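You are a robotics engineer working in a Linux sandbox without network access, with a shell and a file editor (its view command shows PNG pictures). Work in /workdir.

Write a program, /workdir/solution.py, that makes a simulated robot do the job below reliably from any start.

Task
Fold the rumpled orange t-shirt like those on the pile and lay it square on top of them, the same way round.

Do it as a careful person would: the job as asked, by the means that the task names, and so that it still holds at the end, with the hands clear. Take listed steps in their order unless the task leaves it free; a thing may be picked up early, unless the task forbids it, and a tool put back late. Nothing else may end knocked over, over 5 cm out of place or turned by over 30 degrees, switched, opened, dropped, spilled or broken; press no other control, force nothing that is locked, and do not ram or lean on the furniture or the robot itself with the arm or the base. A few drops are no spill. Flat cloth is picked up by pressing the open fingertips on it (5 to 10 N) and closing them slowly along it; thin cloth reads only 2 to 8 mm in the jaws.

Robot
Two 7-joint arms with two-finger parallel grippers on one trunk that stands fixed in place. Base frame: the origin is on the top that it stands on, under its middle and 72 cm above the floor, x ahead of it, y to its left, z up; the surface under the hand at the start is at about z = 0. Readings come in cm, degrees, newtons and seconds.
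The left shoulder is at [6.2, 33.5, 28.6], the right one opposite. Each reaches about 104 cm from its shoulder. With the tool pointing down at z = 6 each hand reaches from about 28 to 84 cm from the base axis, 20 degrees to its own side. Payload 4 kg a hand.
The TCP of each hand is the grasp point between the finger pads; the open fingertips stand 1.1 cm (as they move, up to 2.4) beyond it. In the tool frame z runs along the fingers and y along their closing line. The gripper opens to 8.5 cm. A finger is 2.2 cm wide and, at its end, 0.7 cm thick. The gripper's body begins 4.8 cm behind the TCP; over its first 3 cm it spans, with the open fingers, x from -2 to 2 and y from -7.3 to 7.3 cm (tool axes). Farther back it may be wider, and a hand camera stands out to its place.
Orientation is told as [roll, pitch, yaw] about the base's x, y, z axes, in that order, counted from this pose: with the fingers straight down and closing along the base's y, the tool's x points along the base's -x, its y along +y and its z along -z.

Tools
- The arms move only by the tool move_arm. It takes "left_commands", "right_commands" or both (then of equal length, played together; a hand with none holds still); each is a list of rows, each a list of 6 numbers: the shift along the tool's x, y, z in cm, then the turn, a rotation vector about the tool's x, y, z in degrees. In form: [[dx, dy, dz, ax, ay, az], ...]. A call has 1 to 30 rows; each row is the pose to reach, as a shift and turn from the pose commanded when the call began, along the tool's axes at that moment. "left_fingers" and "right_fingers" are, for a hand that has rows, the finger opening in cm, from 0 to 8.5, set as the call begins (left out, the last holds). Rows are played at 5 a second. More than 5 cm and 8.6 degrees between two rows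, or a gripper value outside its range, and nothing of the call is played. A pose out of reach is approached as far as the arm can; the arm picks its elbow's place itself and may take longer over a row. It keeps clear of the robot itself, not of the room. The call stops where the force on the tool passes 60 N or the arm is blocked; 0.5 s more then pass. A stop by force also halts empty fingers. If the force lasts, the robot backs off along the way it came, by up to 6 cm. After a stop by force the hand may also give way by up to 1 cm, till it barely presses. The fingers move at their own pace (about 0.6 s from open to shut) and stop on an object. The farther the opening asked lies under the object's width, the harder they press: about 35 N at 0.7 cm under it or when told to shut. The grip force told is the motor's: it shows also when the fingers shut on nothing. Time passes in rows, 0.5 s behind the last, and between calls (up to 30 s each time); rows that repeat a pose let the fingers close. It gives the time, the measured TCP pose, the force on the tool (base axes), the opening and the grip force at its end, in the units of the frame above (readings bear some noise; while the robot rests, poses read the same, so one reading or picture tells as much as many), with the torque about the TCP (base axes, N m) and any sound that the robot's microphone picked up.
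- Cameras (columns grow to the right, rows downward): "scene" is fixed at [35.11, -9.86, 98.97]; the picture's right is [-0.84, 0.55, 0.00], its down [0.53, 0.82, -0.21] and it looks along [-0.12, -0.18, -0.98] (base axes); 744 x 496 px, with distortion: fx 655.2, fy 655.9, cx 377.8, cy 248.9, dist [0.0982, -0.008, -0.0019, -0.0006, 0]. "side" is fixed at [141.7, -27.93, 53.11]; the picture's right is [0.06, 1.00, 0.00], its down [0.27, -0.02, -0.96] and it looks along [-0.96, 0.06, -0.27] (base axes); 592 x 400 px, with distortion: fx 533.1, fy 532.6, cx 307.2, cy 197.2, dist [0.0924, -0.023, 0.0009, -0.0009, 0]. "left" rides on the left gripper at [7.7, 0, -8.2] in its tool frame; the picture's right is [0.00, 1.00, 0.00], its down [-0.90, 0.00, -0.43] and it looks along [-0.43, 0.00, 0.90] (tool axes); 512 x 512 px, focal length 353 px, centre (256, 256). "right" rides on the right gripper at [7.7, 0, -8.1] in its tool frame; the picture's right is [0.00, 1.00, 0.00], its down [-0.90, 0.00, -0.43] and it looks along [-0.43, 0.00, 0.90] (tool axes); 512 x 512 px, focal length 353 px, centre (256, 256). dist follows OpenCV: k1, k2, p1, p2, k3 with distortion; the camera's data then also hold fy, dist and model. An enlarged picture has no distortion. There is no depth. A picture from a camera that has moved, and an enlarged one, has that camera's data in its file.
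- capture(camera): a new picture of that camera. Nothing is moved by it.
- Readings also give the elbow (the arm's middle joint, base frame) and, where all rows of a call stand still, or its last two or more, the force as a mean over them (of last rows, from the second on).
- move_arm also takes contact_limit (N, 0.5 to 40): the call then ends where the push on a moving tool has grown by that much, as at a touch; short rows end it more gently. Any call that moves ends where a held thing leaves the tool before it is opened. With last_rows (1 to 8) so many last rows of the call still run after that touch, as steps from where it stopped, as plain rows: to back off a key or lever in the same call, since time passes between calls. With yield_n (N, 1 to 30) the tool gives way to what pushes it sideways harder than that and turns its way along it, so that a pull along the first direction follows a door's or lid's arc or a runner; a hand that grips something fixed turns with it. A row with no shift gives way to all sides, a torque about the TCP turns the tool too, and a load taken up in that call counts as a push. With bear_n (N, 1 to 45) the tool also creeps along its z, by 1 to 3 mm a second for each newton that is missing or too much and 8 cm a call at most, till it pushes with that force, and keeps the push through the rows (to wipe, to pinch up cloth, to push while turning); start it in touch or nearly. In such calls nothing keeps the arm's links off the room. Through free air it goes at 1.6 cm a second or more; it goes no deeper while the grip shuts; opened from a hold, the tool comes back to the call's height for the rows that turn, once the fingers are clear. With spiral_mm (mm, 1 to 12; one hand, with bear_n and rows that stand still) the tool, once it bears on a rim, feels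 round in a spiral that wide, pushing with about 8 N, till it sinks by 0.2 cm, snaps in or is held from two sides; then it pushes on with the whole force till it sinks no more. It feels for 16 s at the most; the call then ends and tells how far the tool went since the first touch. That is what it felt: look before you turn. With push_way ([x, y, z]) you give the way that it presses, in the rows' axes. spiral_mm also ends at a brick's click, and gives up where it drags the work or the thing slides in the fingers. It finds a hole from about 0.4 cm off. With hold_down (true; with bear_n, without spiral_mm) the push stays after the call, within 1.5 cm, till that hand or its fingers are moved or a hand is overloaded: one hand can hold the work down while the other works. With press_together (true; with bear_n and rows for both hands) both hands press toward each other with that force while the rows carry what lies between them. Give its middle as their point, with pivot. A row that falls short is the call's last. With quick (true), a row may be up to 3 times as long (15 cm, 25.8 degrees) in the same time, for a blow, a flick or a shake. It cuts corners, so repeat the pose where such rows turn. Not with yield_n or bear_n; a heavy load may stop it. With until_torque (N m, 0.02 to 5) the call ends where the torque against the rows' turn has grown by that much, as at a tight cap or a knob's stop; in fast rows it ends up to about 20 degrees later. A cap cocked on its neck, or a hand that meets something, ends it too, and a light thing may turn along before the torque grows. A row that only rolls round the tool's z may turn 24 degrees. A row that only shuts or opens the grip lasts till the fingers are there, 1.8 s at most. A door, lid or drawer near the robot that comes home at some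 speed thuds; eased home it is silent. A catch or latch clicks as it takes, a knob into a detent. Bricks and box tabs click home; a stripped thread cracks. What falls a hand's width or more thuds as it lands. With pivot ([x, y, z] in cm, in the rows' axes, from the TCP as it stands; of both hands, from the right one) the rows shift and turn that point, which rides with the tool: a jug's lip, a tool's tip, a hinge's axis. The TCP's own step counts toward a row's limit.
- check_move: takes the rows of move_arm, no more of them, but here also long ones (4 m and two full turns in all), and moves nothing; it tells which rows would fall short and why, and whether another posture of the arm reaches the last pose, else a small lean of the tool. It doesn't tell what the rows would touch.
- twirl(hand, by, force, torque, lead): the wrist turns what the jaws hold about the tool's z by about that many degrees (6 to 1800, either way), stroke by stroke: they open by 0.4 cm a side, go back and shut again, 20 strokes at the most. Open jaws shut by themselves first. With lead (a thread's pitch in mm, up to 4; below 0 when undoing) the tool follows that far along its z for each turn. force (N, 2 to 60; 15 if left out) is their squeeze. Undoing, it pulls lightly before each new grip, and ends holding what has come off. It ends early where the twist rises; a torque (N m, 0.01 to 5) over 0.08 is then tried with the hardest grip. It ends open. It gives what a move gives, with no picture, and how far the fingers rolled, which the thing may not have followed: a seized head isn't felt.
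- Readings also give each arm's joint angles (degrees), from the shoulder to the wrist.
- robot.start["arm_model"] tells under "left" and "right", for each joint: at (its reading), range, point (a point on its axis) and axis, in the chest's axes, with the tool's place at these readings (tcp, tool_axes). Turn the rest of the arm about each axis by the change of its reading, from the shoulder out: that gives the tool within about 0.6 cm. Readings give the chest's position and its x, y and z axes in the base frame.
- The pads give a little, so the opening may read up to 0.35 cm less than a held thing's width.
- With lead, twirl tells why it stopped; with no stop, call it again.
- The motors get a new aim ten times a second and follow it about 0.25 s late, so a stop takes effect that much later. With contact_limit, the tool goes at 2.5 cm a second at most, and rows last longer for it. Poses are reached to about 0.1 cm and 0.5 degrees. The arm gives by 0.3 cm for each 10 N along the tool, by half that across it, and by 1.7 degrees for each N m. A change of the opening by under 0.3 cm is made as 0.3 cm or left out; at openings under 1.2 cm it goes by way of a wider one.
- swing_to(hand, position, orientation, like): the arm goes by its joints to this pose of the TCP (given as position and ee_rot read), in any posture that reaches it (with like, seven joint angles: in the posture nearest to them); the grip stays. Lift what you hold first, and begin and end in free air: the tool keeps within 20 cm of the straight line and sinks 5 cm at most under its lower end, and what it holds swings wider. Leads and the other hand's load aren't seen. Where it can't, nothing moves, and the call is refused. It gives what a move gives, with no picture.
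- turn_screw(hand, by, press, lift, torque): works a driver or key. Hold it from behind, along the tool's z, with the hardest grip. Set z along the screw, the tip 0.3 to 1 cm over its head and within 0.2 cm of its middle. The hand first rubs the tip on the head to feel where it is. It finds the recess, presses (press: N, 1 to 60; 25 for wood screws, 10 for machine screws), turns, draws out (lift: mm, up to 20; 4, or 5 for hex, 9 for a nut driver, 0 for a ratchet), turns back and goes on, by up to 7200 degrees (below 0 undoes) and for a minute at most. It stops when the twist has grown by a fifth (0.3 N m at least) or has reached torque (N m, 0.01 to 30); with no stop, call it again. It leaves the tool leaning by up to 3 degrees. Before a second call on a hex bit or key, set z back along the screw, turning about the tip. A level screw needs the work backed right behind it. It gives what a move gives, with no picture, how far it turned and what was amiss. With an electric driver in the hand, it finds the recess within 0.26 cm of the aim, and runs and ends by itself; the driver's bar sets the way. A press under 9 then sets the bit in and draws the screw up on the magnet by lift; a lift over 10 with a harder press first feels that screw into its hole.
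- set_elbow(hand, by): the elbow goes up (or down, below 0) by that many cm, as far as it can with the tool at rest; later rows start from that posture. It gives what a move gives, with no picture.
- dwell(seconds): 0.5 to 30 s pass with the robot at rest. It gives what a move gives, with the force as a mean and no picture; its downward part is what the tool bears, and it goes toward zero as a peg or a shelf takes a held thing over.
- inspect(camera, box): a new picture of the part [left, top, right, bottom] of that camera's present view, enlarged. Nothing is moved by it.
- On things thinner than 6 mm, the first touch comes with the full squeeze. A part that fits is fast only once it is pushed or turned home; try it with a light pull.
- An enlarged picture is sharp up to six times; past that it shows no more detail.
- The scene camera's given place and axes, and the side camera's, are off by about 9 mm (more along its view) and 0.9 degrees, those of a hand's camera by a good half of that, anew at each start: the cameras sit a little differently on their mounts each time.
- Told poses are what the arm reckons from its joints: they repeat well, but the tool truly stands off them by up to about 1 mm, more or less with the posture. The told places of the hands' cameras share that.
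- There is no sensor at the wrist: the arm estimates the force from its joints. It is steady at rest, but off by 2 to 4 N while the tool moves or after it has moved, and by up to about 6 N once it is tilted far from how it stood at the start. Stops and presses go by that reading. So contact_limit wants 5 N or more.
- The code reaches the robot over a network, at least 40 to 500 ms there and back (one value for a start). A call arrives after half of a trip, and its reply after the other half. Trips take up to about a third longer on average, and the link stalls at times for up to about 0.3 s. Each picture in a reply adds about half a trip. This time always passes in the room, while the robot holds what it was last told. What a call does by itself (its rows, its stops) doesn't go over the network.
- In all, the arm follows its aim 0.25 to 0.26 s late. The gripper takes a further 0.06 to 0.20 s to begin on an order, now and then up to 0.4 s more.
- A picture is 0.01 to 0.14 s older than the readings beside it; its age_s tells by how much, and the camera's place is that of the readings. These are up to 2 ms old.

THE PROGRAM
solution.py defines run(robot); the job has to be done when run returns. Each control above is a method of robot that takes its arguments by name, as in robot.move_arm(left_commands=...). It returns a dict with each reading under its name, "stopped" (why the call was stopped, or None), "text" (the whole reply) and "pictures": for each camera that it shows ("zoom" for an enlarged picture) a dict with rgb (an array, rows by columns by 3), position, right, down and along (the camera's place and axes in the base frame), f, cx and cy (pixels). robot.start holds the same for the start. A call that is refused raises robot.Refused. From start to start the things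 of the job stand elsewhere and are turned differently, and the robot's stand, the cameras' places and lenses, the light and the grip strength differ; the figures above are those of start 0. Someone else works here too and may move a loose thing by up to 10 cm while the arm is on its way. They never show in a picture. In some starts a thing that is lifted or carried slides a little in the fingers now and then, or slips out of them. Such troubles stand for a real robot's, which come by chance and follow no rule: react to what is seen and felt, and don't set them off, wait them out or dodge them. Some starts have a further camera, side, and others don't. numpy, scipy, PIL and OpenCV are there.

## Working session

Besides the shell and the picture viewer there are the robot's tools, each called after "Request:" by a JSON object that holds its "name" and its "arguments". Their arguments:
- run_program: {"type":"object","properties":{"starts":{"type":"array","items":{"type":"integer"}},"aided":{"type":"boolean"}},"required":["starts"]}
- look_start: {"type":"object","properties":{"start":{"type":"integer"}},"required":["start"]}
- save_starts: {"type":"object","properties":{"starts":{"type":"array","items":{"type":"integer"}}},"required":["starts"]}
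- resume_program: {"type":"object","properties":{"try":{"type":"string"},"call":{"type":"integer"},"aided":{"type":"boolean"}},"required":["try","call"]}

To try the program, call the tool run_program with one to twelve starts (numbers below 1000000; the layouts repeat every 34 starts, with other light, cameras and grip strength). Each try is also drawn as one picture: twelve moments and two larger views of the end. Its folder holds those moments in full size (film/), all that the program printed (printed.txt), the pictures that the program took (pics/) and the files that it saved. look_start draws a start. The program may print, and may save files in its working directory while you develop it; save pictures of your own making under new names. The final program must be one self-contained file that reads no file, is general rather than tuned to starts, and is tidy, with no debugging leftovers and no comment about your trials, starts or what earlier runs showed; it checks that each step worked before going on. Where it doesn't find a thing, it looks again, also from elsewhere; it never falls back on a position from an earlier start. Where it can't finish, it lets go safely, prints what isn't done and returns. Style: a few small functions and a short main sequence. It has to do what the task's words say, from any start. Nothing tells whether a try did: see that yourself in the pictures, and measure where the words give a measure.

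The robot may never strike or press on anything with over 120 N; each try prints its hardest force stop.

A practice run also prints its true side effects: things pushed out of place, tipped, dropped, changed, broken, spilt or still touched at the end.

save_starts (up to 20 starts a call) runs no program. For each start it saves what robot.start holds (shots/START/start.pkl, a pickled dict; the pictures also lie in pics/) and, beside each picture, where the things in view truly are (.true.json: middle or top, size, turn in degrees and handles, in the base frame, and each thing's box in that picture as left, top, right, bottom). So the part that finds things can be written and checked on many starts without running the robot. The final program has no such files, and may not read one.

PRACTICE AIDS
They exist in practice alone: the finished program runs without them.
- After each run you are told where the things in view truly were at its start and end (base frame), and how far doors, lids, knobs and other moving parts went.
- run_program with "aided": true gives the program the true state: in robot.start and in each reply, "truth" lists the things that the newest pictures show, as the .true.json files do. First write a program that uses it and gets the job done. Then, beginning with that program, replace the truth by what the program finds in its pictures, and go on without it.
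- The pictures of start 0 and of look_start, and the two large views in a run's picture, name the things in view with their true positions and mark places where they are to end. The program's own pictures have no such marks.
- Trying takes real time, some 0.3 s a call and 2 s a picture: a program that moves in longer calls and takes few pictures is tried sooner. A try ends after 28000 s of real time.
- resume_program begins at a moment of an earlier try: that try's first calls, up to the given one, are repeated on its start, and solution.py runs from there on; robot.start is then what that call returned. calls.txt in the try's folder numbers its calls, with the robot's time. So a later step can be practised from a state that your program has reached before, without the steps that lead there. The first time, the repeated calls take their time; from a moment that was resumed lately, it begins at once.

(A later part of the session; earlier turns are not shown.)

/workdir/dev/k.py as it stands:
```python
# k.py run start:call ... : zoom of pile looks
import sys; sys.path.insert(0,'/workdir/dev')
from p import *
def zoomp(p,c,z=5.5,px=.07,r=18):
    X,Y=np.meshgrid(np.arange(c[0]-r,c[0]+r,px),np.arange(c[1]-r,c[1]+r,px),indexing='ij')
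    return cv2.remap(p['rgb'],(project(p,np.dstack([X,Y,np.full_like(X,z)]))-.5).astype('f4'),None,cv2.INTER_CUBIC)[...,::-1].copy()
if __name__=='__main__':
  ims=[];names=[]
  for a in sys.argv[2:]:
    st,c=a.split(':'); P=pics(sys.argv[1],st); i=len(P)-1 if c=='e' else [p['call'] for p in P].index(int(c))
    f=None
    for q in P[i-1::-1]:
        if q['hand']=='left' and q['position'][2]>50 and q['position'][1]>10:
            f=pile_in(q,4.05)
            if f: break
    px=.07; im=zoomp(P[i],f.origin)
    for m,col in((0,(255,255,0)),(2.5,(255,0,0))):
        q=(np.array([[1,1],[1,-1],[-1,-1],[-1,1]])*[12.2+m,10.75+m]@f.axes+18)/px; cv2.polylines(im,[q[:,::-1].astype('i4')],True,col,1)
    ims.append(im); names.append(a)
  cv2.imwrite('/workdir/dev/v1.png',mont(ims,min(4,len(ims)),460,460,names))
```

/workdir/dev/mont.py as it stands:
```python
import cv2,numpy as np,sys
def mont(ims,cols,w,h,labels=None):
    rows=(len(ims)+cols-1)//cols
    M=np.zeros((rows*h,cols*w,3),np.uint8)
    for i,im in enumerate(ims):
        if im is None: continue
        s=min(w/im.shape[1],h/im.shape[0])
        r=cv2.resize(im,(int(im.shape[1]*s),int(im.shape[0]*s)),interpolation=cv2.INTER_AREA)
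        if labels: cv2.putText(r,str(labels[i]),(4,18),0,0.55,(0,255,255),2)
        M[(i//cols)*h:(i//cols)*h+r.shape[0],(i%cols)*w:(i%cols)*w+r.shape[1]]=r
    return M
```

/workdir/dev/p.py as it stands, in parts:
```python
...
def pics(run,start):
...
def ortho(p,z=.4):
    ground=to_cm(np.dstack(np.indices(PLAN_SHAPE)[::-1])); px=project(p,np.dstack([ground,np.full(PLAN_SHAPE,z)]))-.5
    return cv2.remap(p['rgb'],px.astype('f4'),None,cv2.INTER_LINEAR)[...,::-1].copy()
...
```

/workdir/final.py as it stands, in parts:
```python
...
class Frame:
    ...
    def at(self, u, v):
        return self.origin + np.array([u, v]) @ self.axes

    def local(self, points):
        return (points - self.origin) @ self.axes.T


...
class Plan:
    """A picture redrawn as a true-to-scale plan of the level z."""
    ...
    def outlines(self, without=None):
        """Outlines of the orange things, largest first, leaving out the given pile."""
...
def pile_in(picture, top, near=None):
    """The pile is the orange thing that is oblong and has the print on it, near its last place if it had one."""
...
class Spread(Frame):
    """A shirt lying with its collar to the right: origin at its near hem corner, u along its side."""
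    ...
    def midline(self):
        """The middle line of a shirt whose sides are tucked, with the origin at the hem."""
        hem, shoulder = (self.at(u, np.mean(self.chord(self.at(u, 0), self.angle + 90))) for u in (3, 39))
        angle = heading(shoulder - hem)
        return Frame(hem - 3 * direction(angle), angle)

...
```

View /workdir/dev/v1.png

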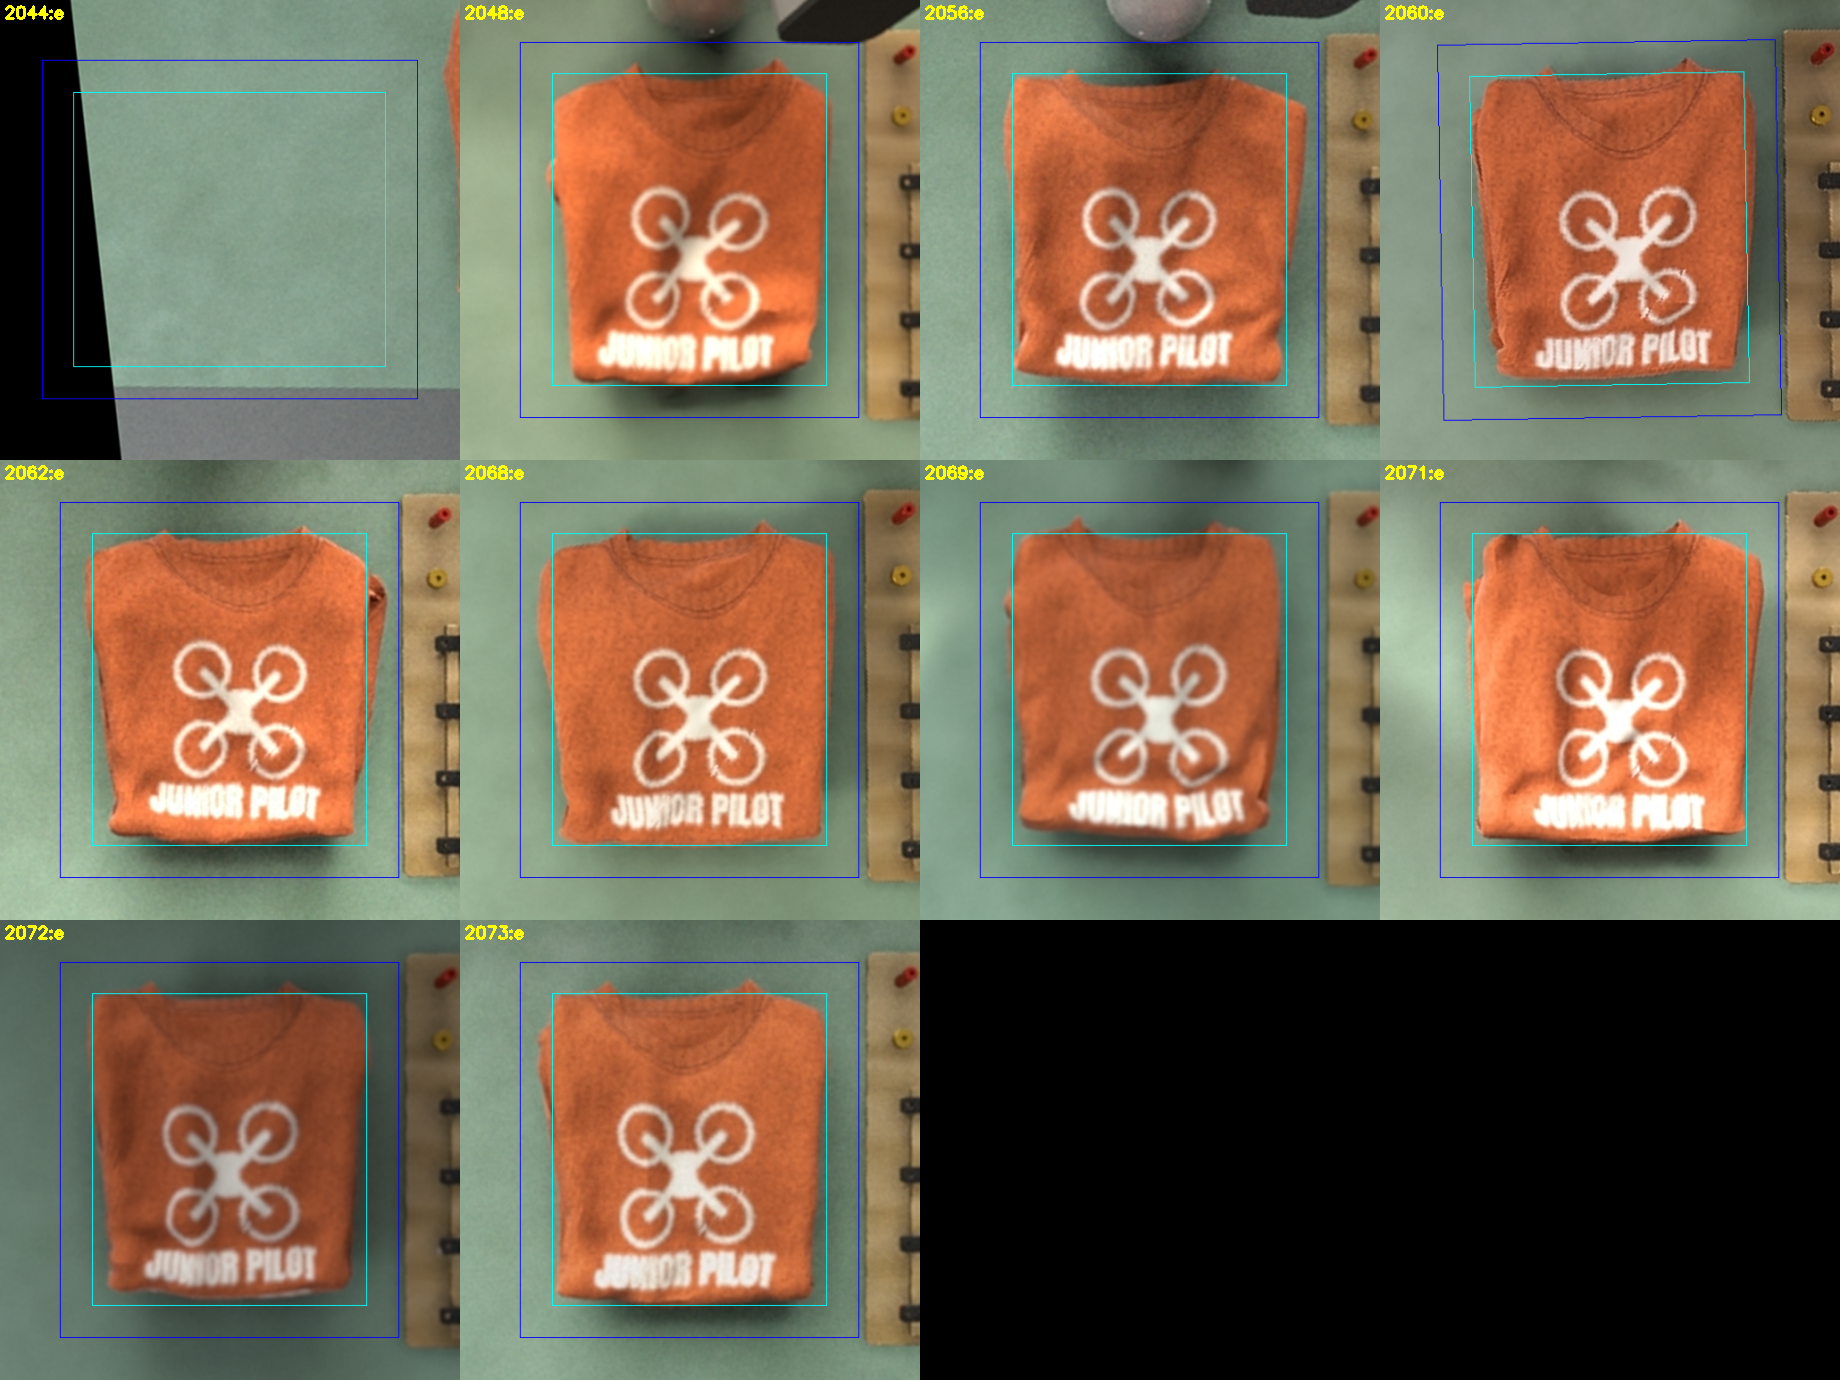

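View /workdir/dev/v2041.png

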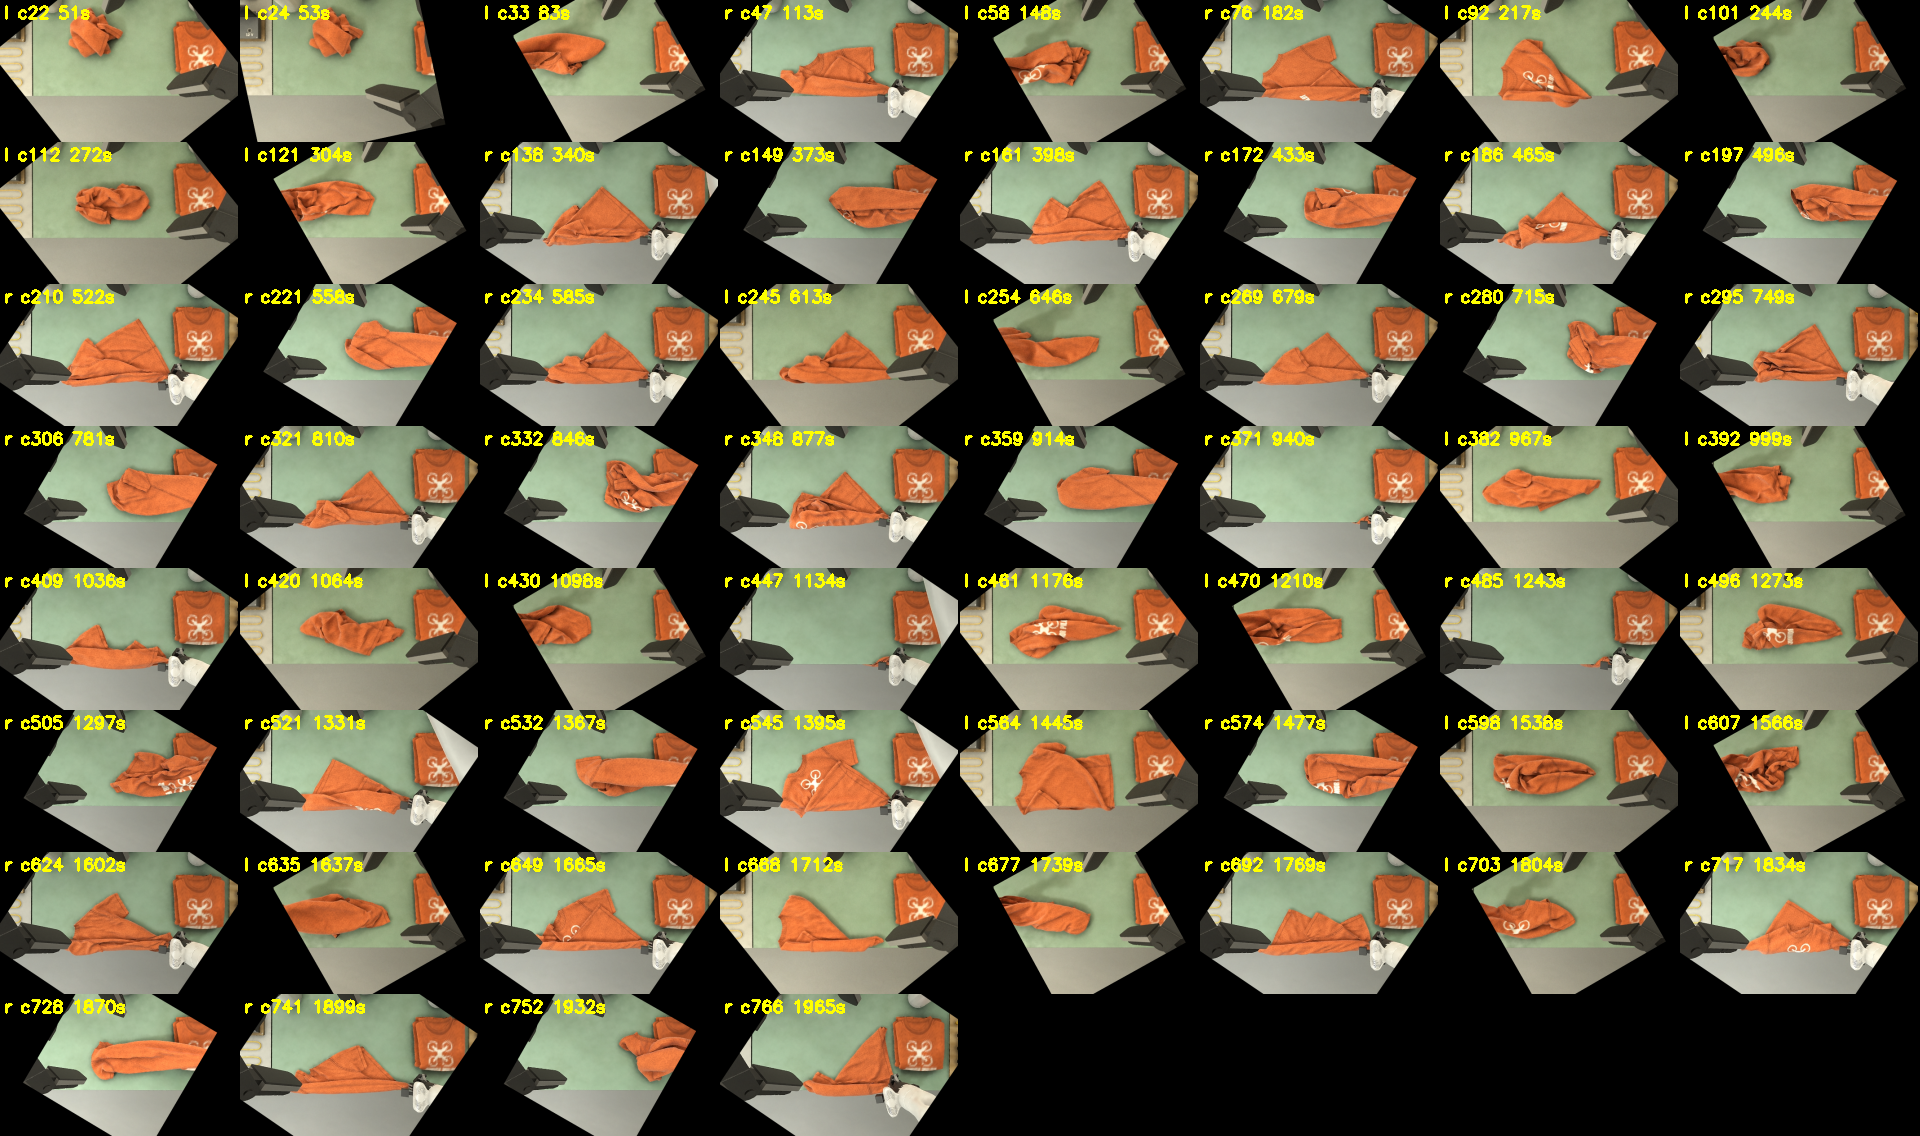

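View /workdir/dev/v2067.png

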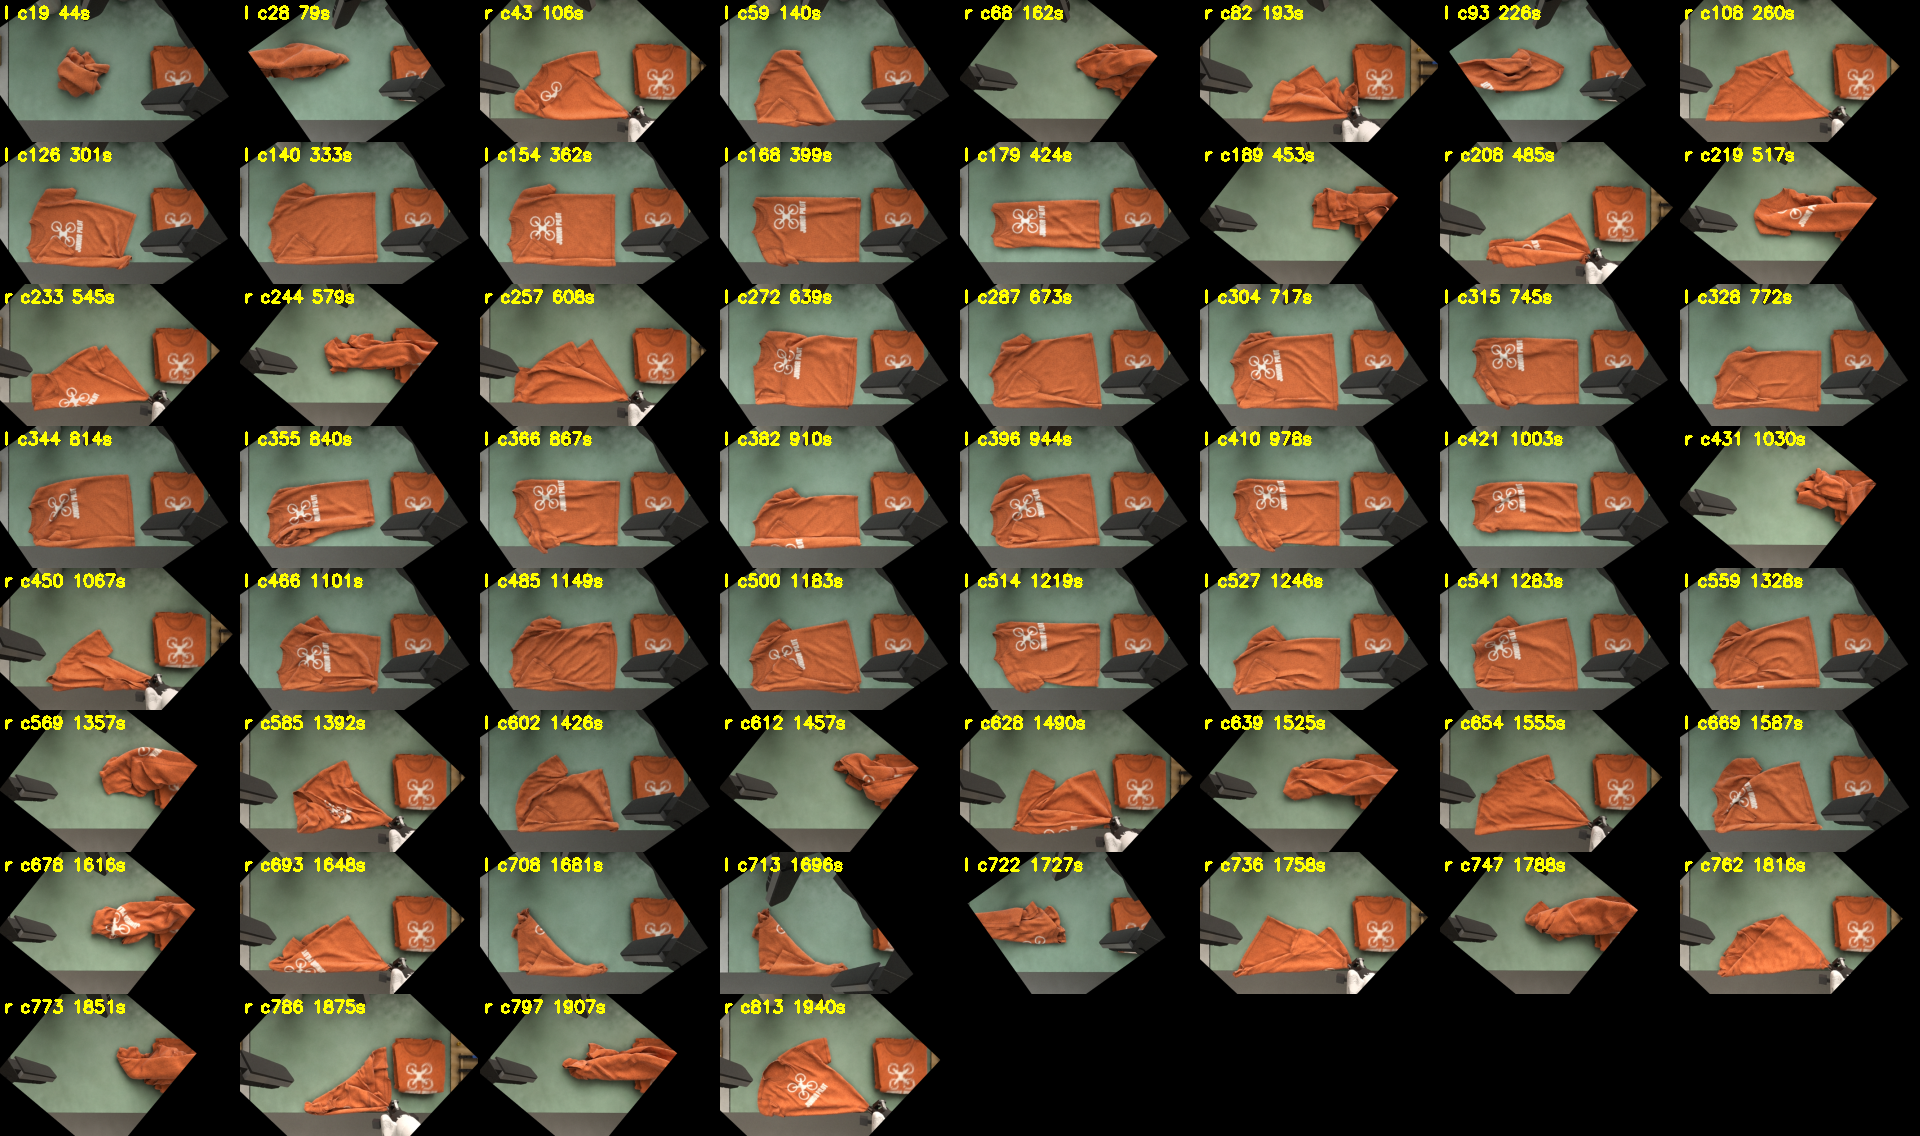

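```bash
cd /workdir && cat > dev/t10.py <<'E'
import sys; sys.path.insert(0,'/workdir/dev')
from p import *
from k import zoomp
for st in (2044,2048,2056,2060,2062,2067,2068,2069,2071,2072,2073,2041):
    P=pics(32,st); pile=None
    for p in P[:3]:
        pile=pile or pile_in(p,4.05)
    print(st,'pile',pile.origin,pile.size)
    for p in P[5:]:
        if p['hand']!='left' or p['position'][2]<54 or abs(p['position'][1]-pile.origin[1])<12: continue
        pl=Plan(p); o=pl.outlines(without=pile)
        if not o: continue
        s=Spread(pl,o[0])
        if s.flat and getattr(s,'tucked',False) and s.width<24:
            marks=np.array([s.at(*s.print_at), s.at(s.length, s.collar)])
            print('   c%d %ds'%(p['call'],p['t']),'smooth',s.smooth,'w %.1f l %.1f'%(s.width,s.length),'print',s.print_at,s.print_size,'off',s.midline().local(marks)[:,1])
P=pics(32,2044); f=pile_in(P[0],4.05) or pile_in(P[1],4.05)
im=zoomp(P[-1],f.origin)
for m,col in((0,(255,255,0)),(2.5,(255,0,0))):
    q=(np.array([[1,1],[1,-1],[-1,-1],[-1,1]])*[12.2+m,10.75+m]@f.axes+18)/.07; cv2.polylines(im,[q[:,::-1].astype('i4')],True,col,1)
P=pics(32,2067); ims=[im]+[zoomp(p,[36,-17],.4,.11,30) for p in P if p['call'] in (168,179,421)]
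cv2.imwrite('dev/v1.png',mont(ims,4,460,460,['2044','2067 c168','c179','c421']))
E
python3 dev/t10.py; sed -n '760,776p' runs/032_start2041/calls.txt | cut -c1-260; echo; sed -n '88,98p' runs/032_start2041/calls.txt | cut -c1-200; grep -n -i "stop\|block" runs/032_start20{41,56,68}/calls.txt | cut -c1-300; ls runs/032_start2068
```

```text
2044 pile [27.1 27.7] [22.6 21.4]
2048 pile [27.  31.6] [22.8 21.6]
2056 pile [26.3 32. ] [22.8 20.9]
2060 pile [32.2 17.5] [23.1 21.1]
2062 pile [36.2 31.6] [22.4 21.2]
2067 pile [37.2 21.6] [22.8 21.2]
2068 pile [31.2 17.1] [23.  21.1]
2069 pile [31.9 27.1] [22.6 21.4]
2071 pile [37.4 32.2] [23.  21.1]
2072 pile [36.7 28. ] [23.  21.6]
2073 pile [37.5 32.2] [23.  20.8]
2041 pile [26.6 31.7] [22.5 21.5]
760 1951.9 s move_arm
761 1953.2 s move_arm
762 1959.6 s move_arm
763 1961.4 s move_arm
764 1962.7 s move_arm
765 1965.4 s move_arm
766 1965.6 s capture
767 1967.4 s move_arm
768 1968.8 s move_arm
769 1973.1 s move_arm
770 1975.7 s move_arm
771 1978.2 s move_arm
772 1979.3 s move_arm
773 1981.3 s move_arm
774 1982.8 s move_arm

88 208.1 s move_arm
89 214.1 s move_arm
90 214.3 s capture
91 217.1 s move_arm
92 217.2 s capture
93 220.8 s move_arm
94 225.7 s move_arm
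95 228.3 s move_arm
96 230.1 s move_arm
97 231.0 s move_arm
98 235.9 s move_arm
calls.txt
film
film.png
pics
printed.txt
solution.py
```

View /workdir/dev/v1.png

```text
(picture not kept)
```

```bash
cd /workdir && python3 dev/p.py 32 2068 0 2000 8 240 && cp dev/v.png dev/v2068.png; python3 dev/p.py 32 2056 0 2000 8 240 && cp dev/v.png dev/v2056.png; python3 -c "
import cv2,numpy as np
cv2.imwrite('dev/v.png',np.vstack([cv2.imread('dev/v2068.png'),cv2.imread('dev/v2056.png')]))"
```

```text
(no output)
```

View /workdir/dev/v.png

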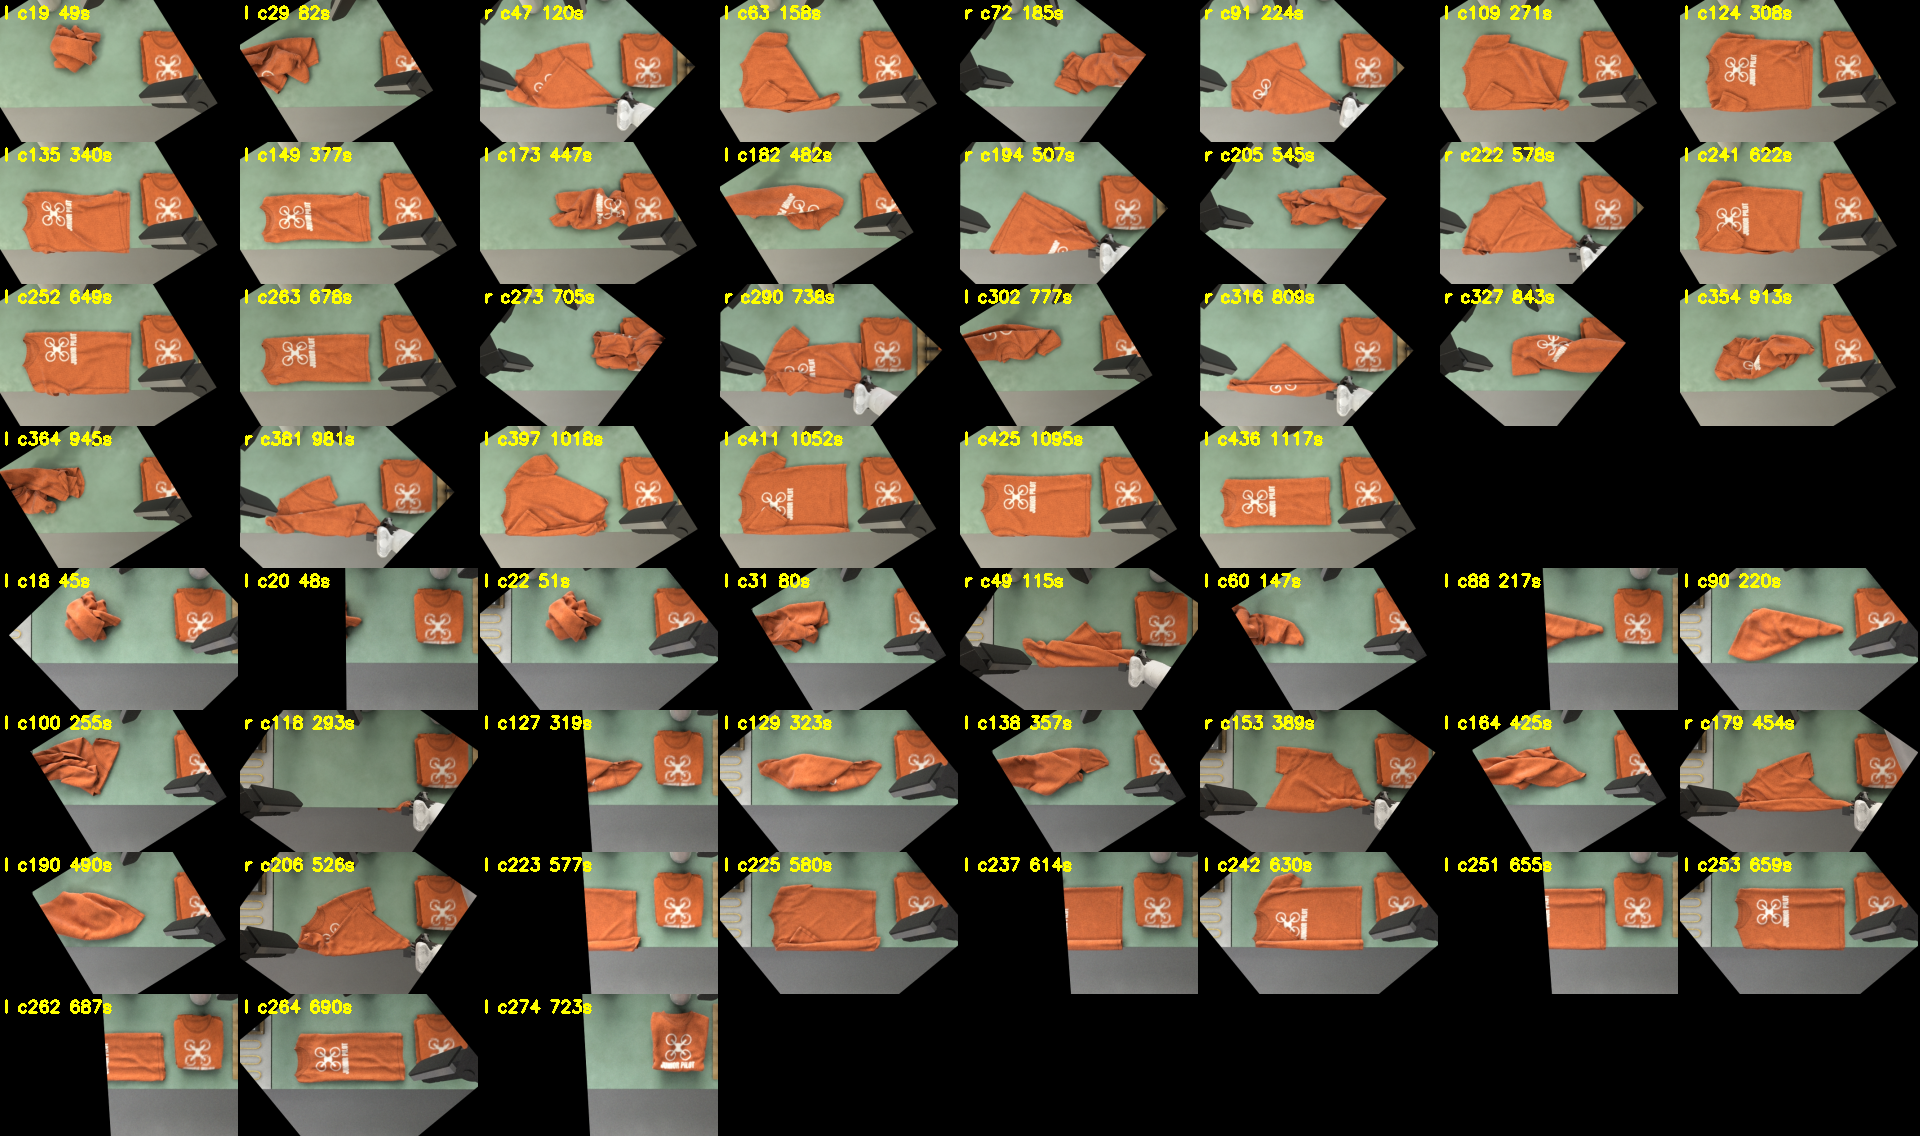

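```bash
cd /workdir; f(){ awk -v a=$2 -v b=$3 '$1>=a-1&&$1<=b{ if($1>=a) printf "%s:%s%.1f ", $1, substr($4,1,1), $2-t; t=$2 } END{print ""}' runs/032_start$1/calls.txt; }; echo 2068 bad; f 2068 327 354; echo 2068 ok; f 2068 302 316; f 2068 205 222; echo 2041 bad; f 2041 574 598; echo 2041 ok;  f 2041 532 564; f 2041 728 774; echo 2041 refused; f 2041 76 112; echo 2056; f 2056 60 90; ls runs/032_start2041/film runs/032_start2068/film
cat > dev/t11.py <<'E'
import sys; sys.path.insert(0,'/workdir/dev')
from p import *
ims=[];names=[]
for st,cs in ((2041,(752,766,574,76)),(2068,(327,)),(2056,(60,))):
    for p in pics(32,st):
        if p['call'] in cs:
            ims.append(ortho(p)[0:400,70:650]); names.append('%d c%d'%(st,p['call'])); print(st,p['call'],p['position'])
            if p['call']==766: ims.append(p['rgb'][...,::-1].copy()); names.append('raw')
import glob
for f in sorted(glob.glob('runs/032_start2041/film/*'))[-2:]: ims.append(cv2.imread(f)); names.append(f[-14:])
cv2.imwrite('dev/v1.png',mont(ims,3,620,430,names))
E
python3 dev/t11.py
```

```text
2068 bad
327:c0.2 328:m2.9 329:m2.5 330:m6.2 331:m0.9 332:m2.2 333:m1.3 334:m1.3 335:m2.6 336:m1.4 337:m1.3 338:m1.3 339:m5.6 340:m1.0 341:m1.7 342:m1.3 343:m4.4 344:m5.1 345:m3.8 346:m1.7 347:m1.5 348:m3.9 349:s2.4 350:s6.4 351:m3.7 352:c0.2 353:m2.7 354:c0.2 
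2068 ok
302:c0.2 303:m3.3 304:m2.5 305:m6.1 306:m1.0 307:m2.1 308:m1.4 309:m1.3 310:m1.3 311:m1.3 312:m5.2 313:m1.7 314:m1.5 315:m2.9 316:c0.2 
205:c0.3 206:m2.6 207:m3.7 208:m2.7 209:m0.9 210:m2.2 211:m1.4 212:m1.3 213:m1.3 214:m1.4 215:m1.3 216:m1.4 217:m1.3 218:m5.6 219:m1.8 220:m1.3 221:m2.9 222:c0.3 
2041 bad
574:c0.2 575:m2.4 576:m2.5 577:m2.7 578:m1.0 579:m2.0 580:m1.3 581:m1.3 582:m1.3 583:m5.6 584:m1.3 585:m1.7 586:m1.5 587:m4.3 588:m5.7 589:m4.6 590:m1.7 591:m1.3 592:m3.3 593:s1.3 594:s6.6 595:m5.0 596:c0.1 597:m3.1 598:c0.2 
2041 ok
532:c0.2 533:m2.7 534:m2.4 535:m2.9 536:m0.9 537:m2.1 538:m2.1 539:m1.3 540:m1.3 541:m6.0 542:m1.6 543:m1.5 544:m3.1 545:c0.2 546:m3.1 547:m2.5 548:m6.1 549:m1.4 550:m2.1 551:m1.3 552:m1.3 553:m1.3 554:m6.9 555:m1.1 556:m1.7 557:m1.4 558:m3.3 559:s1.6 560:s6.4 561:m4.8 562:c0.2 563:m2.9 564:c0.2 
728:c0.2 729:m3.5 730:m2.5 731:m2.9 732:m0.8 733:m2.9 734:m1.3 735:m1.3 736:m1.3 737:m6.2 738:m2.2 739:m1.3 740:m2.8 741:c0.2 742:m1.8 743:m1.3 744:m4.3 745:m3.6 746:m2.5 747:m2.7 748:m0.9 749:m6.1 750:m4.6 751:m4.6 752:c0.2 753:m3.3 754:m2.5 755:m6.1 756:m1.7 757:m2.1 758:m1.2 759:m1.3 760:m1.3 761:m1.3 762:m6.4 763:m1.8 764:m1.3 765:m2.7 766:c0.2 767:m1.8 768:m1.4 769:m4.3 770:m2.6 771:m2.5 772:m1.1 773:m2.0 774:m1.5 
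2041 refused
76:c0.2 77:m3.1 78:m2.6 79:m2.4 80:m0.9 81:m2.1 82:m1.3 83:m1.4 84:m1.2 85:m6.8 86:m1.1 87:m1.7 88:m1.3 89:m6.0 90:c0.2 91:m2.8 92:c0.1 93:m3.6 94:m4.9 95:m2.6 96:m1.8 97:m0.9 98:m4.9 99:m4.7 100:m3.8 101:c0.3 102:m1.8 103:m1.4 104:m3.7 105:m6.1 106:m3.9 107:m1.6 108:m1.4 109:m4.5 110:c0.2 111:m2.8 112:c0.2 
2056
60:c0.2 61:m2.9 62:m2.5 63:m2.6 64:m0.9 65:m2.9 66:m1.3 67:m1.3 68:m1.3 69:m1.3 70:m1.3 71:m1.2 72:m1.3 73:m5.8 74:m1.7 75:m1.3 76:m2.6 77:m1.7 78:m1.3 79:m4.4 80:m5.8 81:m4.0 82:m1.7 83:m1.3 84:m4.0 85:s1.9 86:s6.4 87:m5.5 88:c0.2 89:m3.0 90:c0.2 
runs/032_start2041/film:
00_0s.png
01_58s.png
02_107s.png
03_188s.png
04_307s.png
05_479s.png
06_659s.png
07_862s.png
08_1064s.png
09_1309s.png
10_1614s.png
11_1983s.png

runs/032_start2068/film:
00_0s.png
01_46s.png
02_82s.png
03_120s.png
04_171s.png
05_236s.png
06_374s.png
07_536s.png
08_705s.png
09_836s.png
10_985s.png
11_1147s.png
2041 76 [34.1 -6.3 57.8]
2041 574 [32.6 -2.5 44. ]
2041 752 [33.  -2.8 43.7]
2041 766 [34.   0.8 58. ]
2068 327 [ 35.3 -17.7  43.8]
2056 60 [33.2  1.3 44.1]
```

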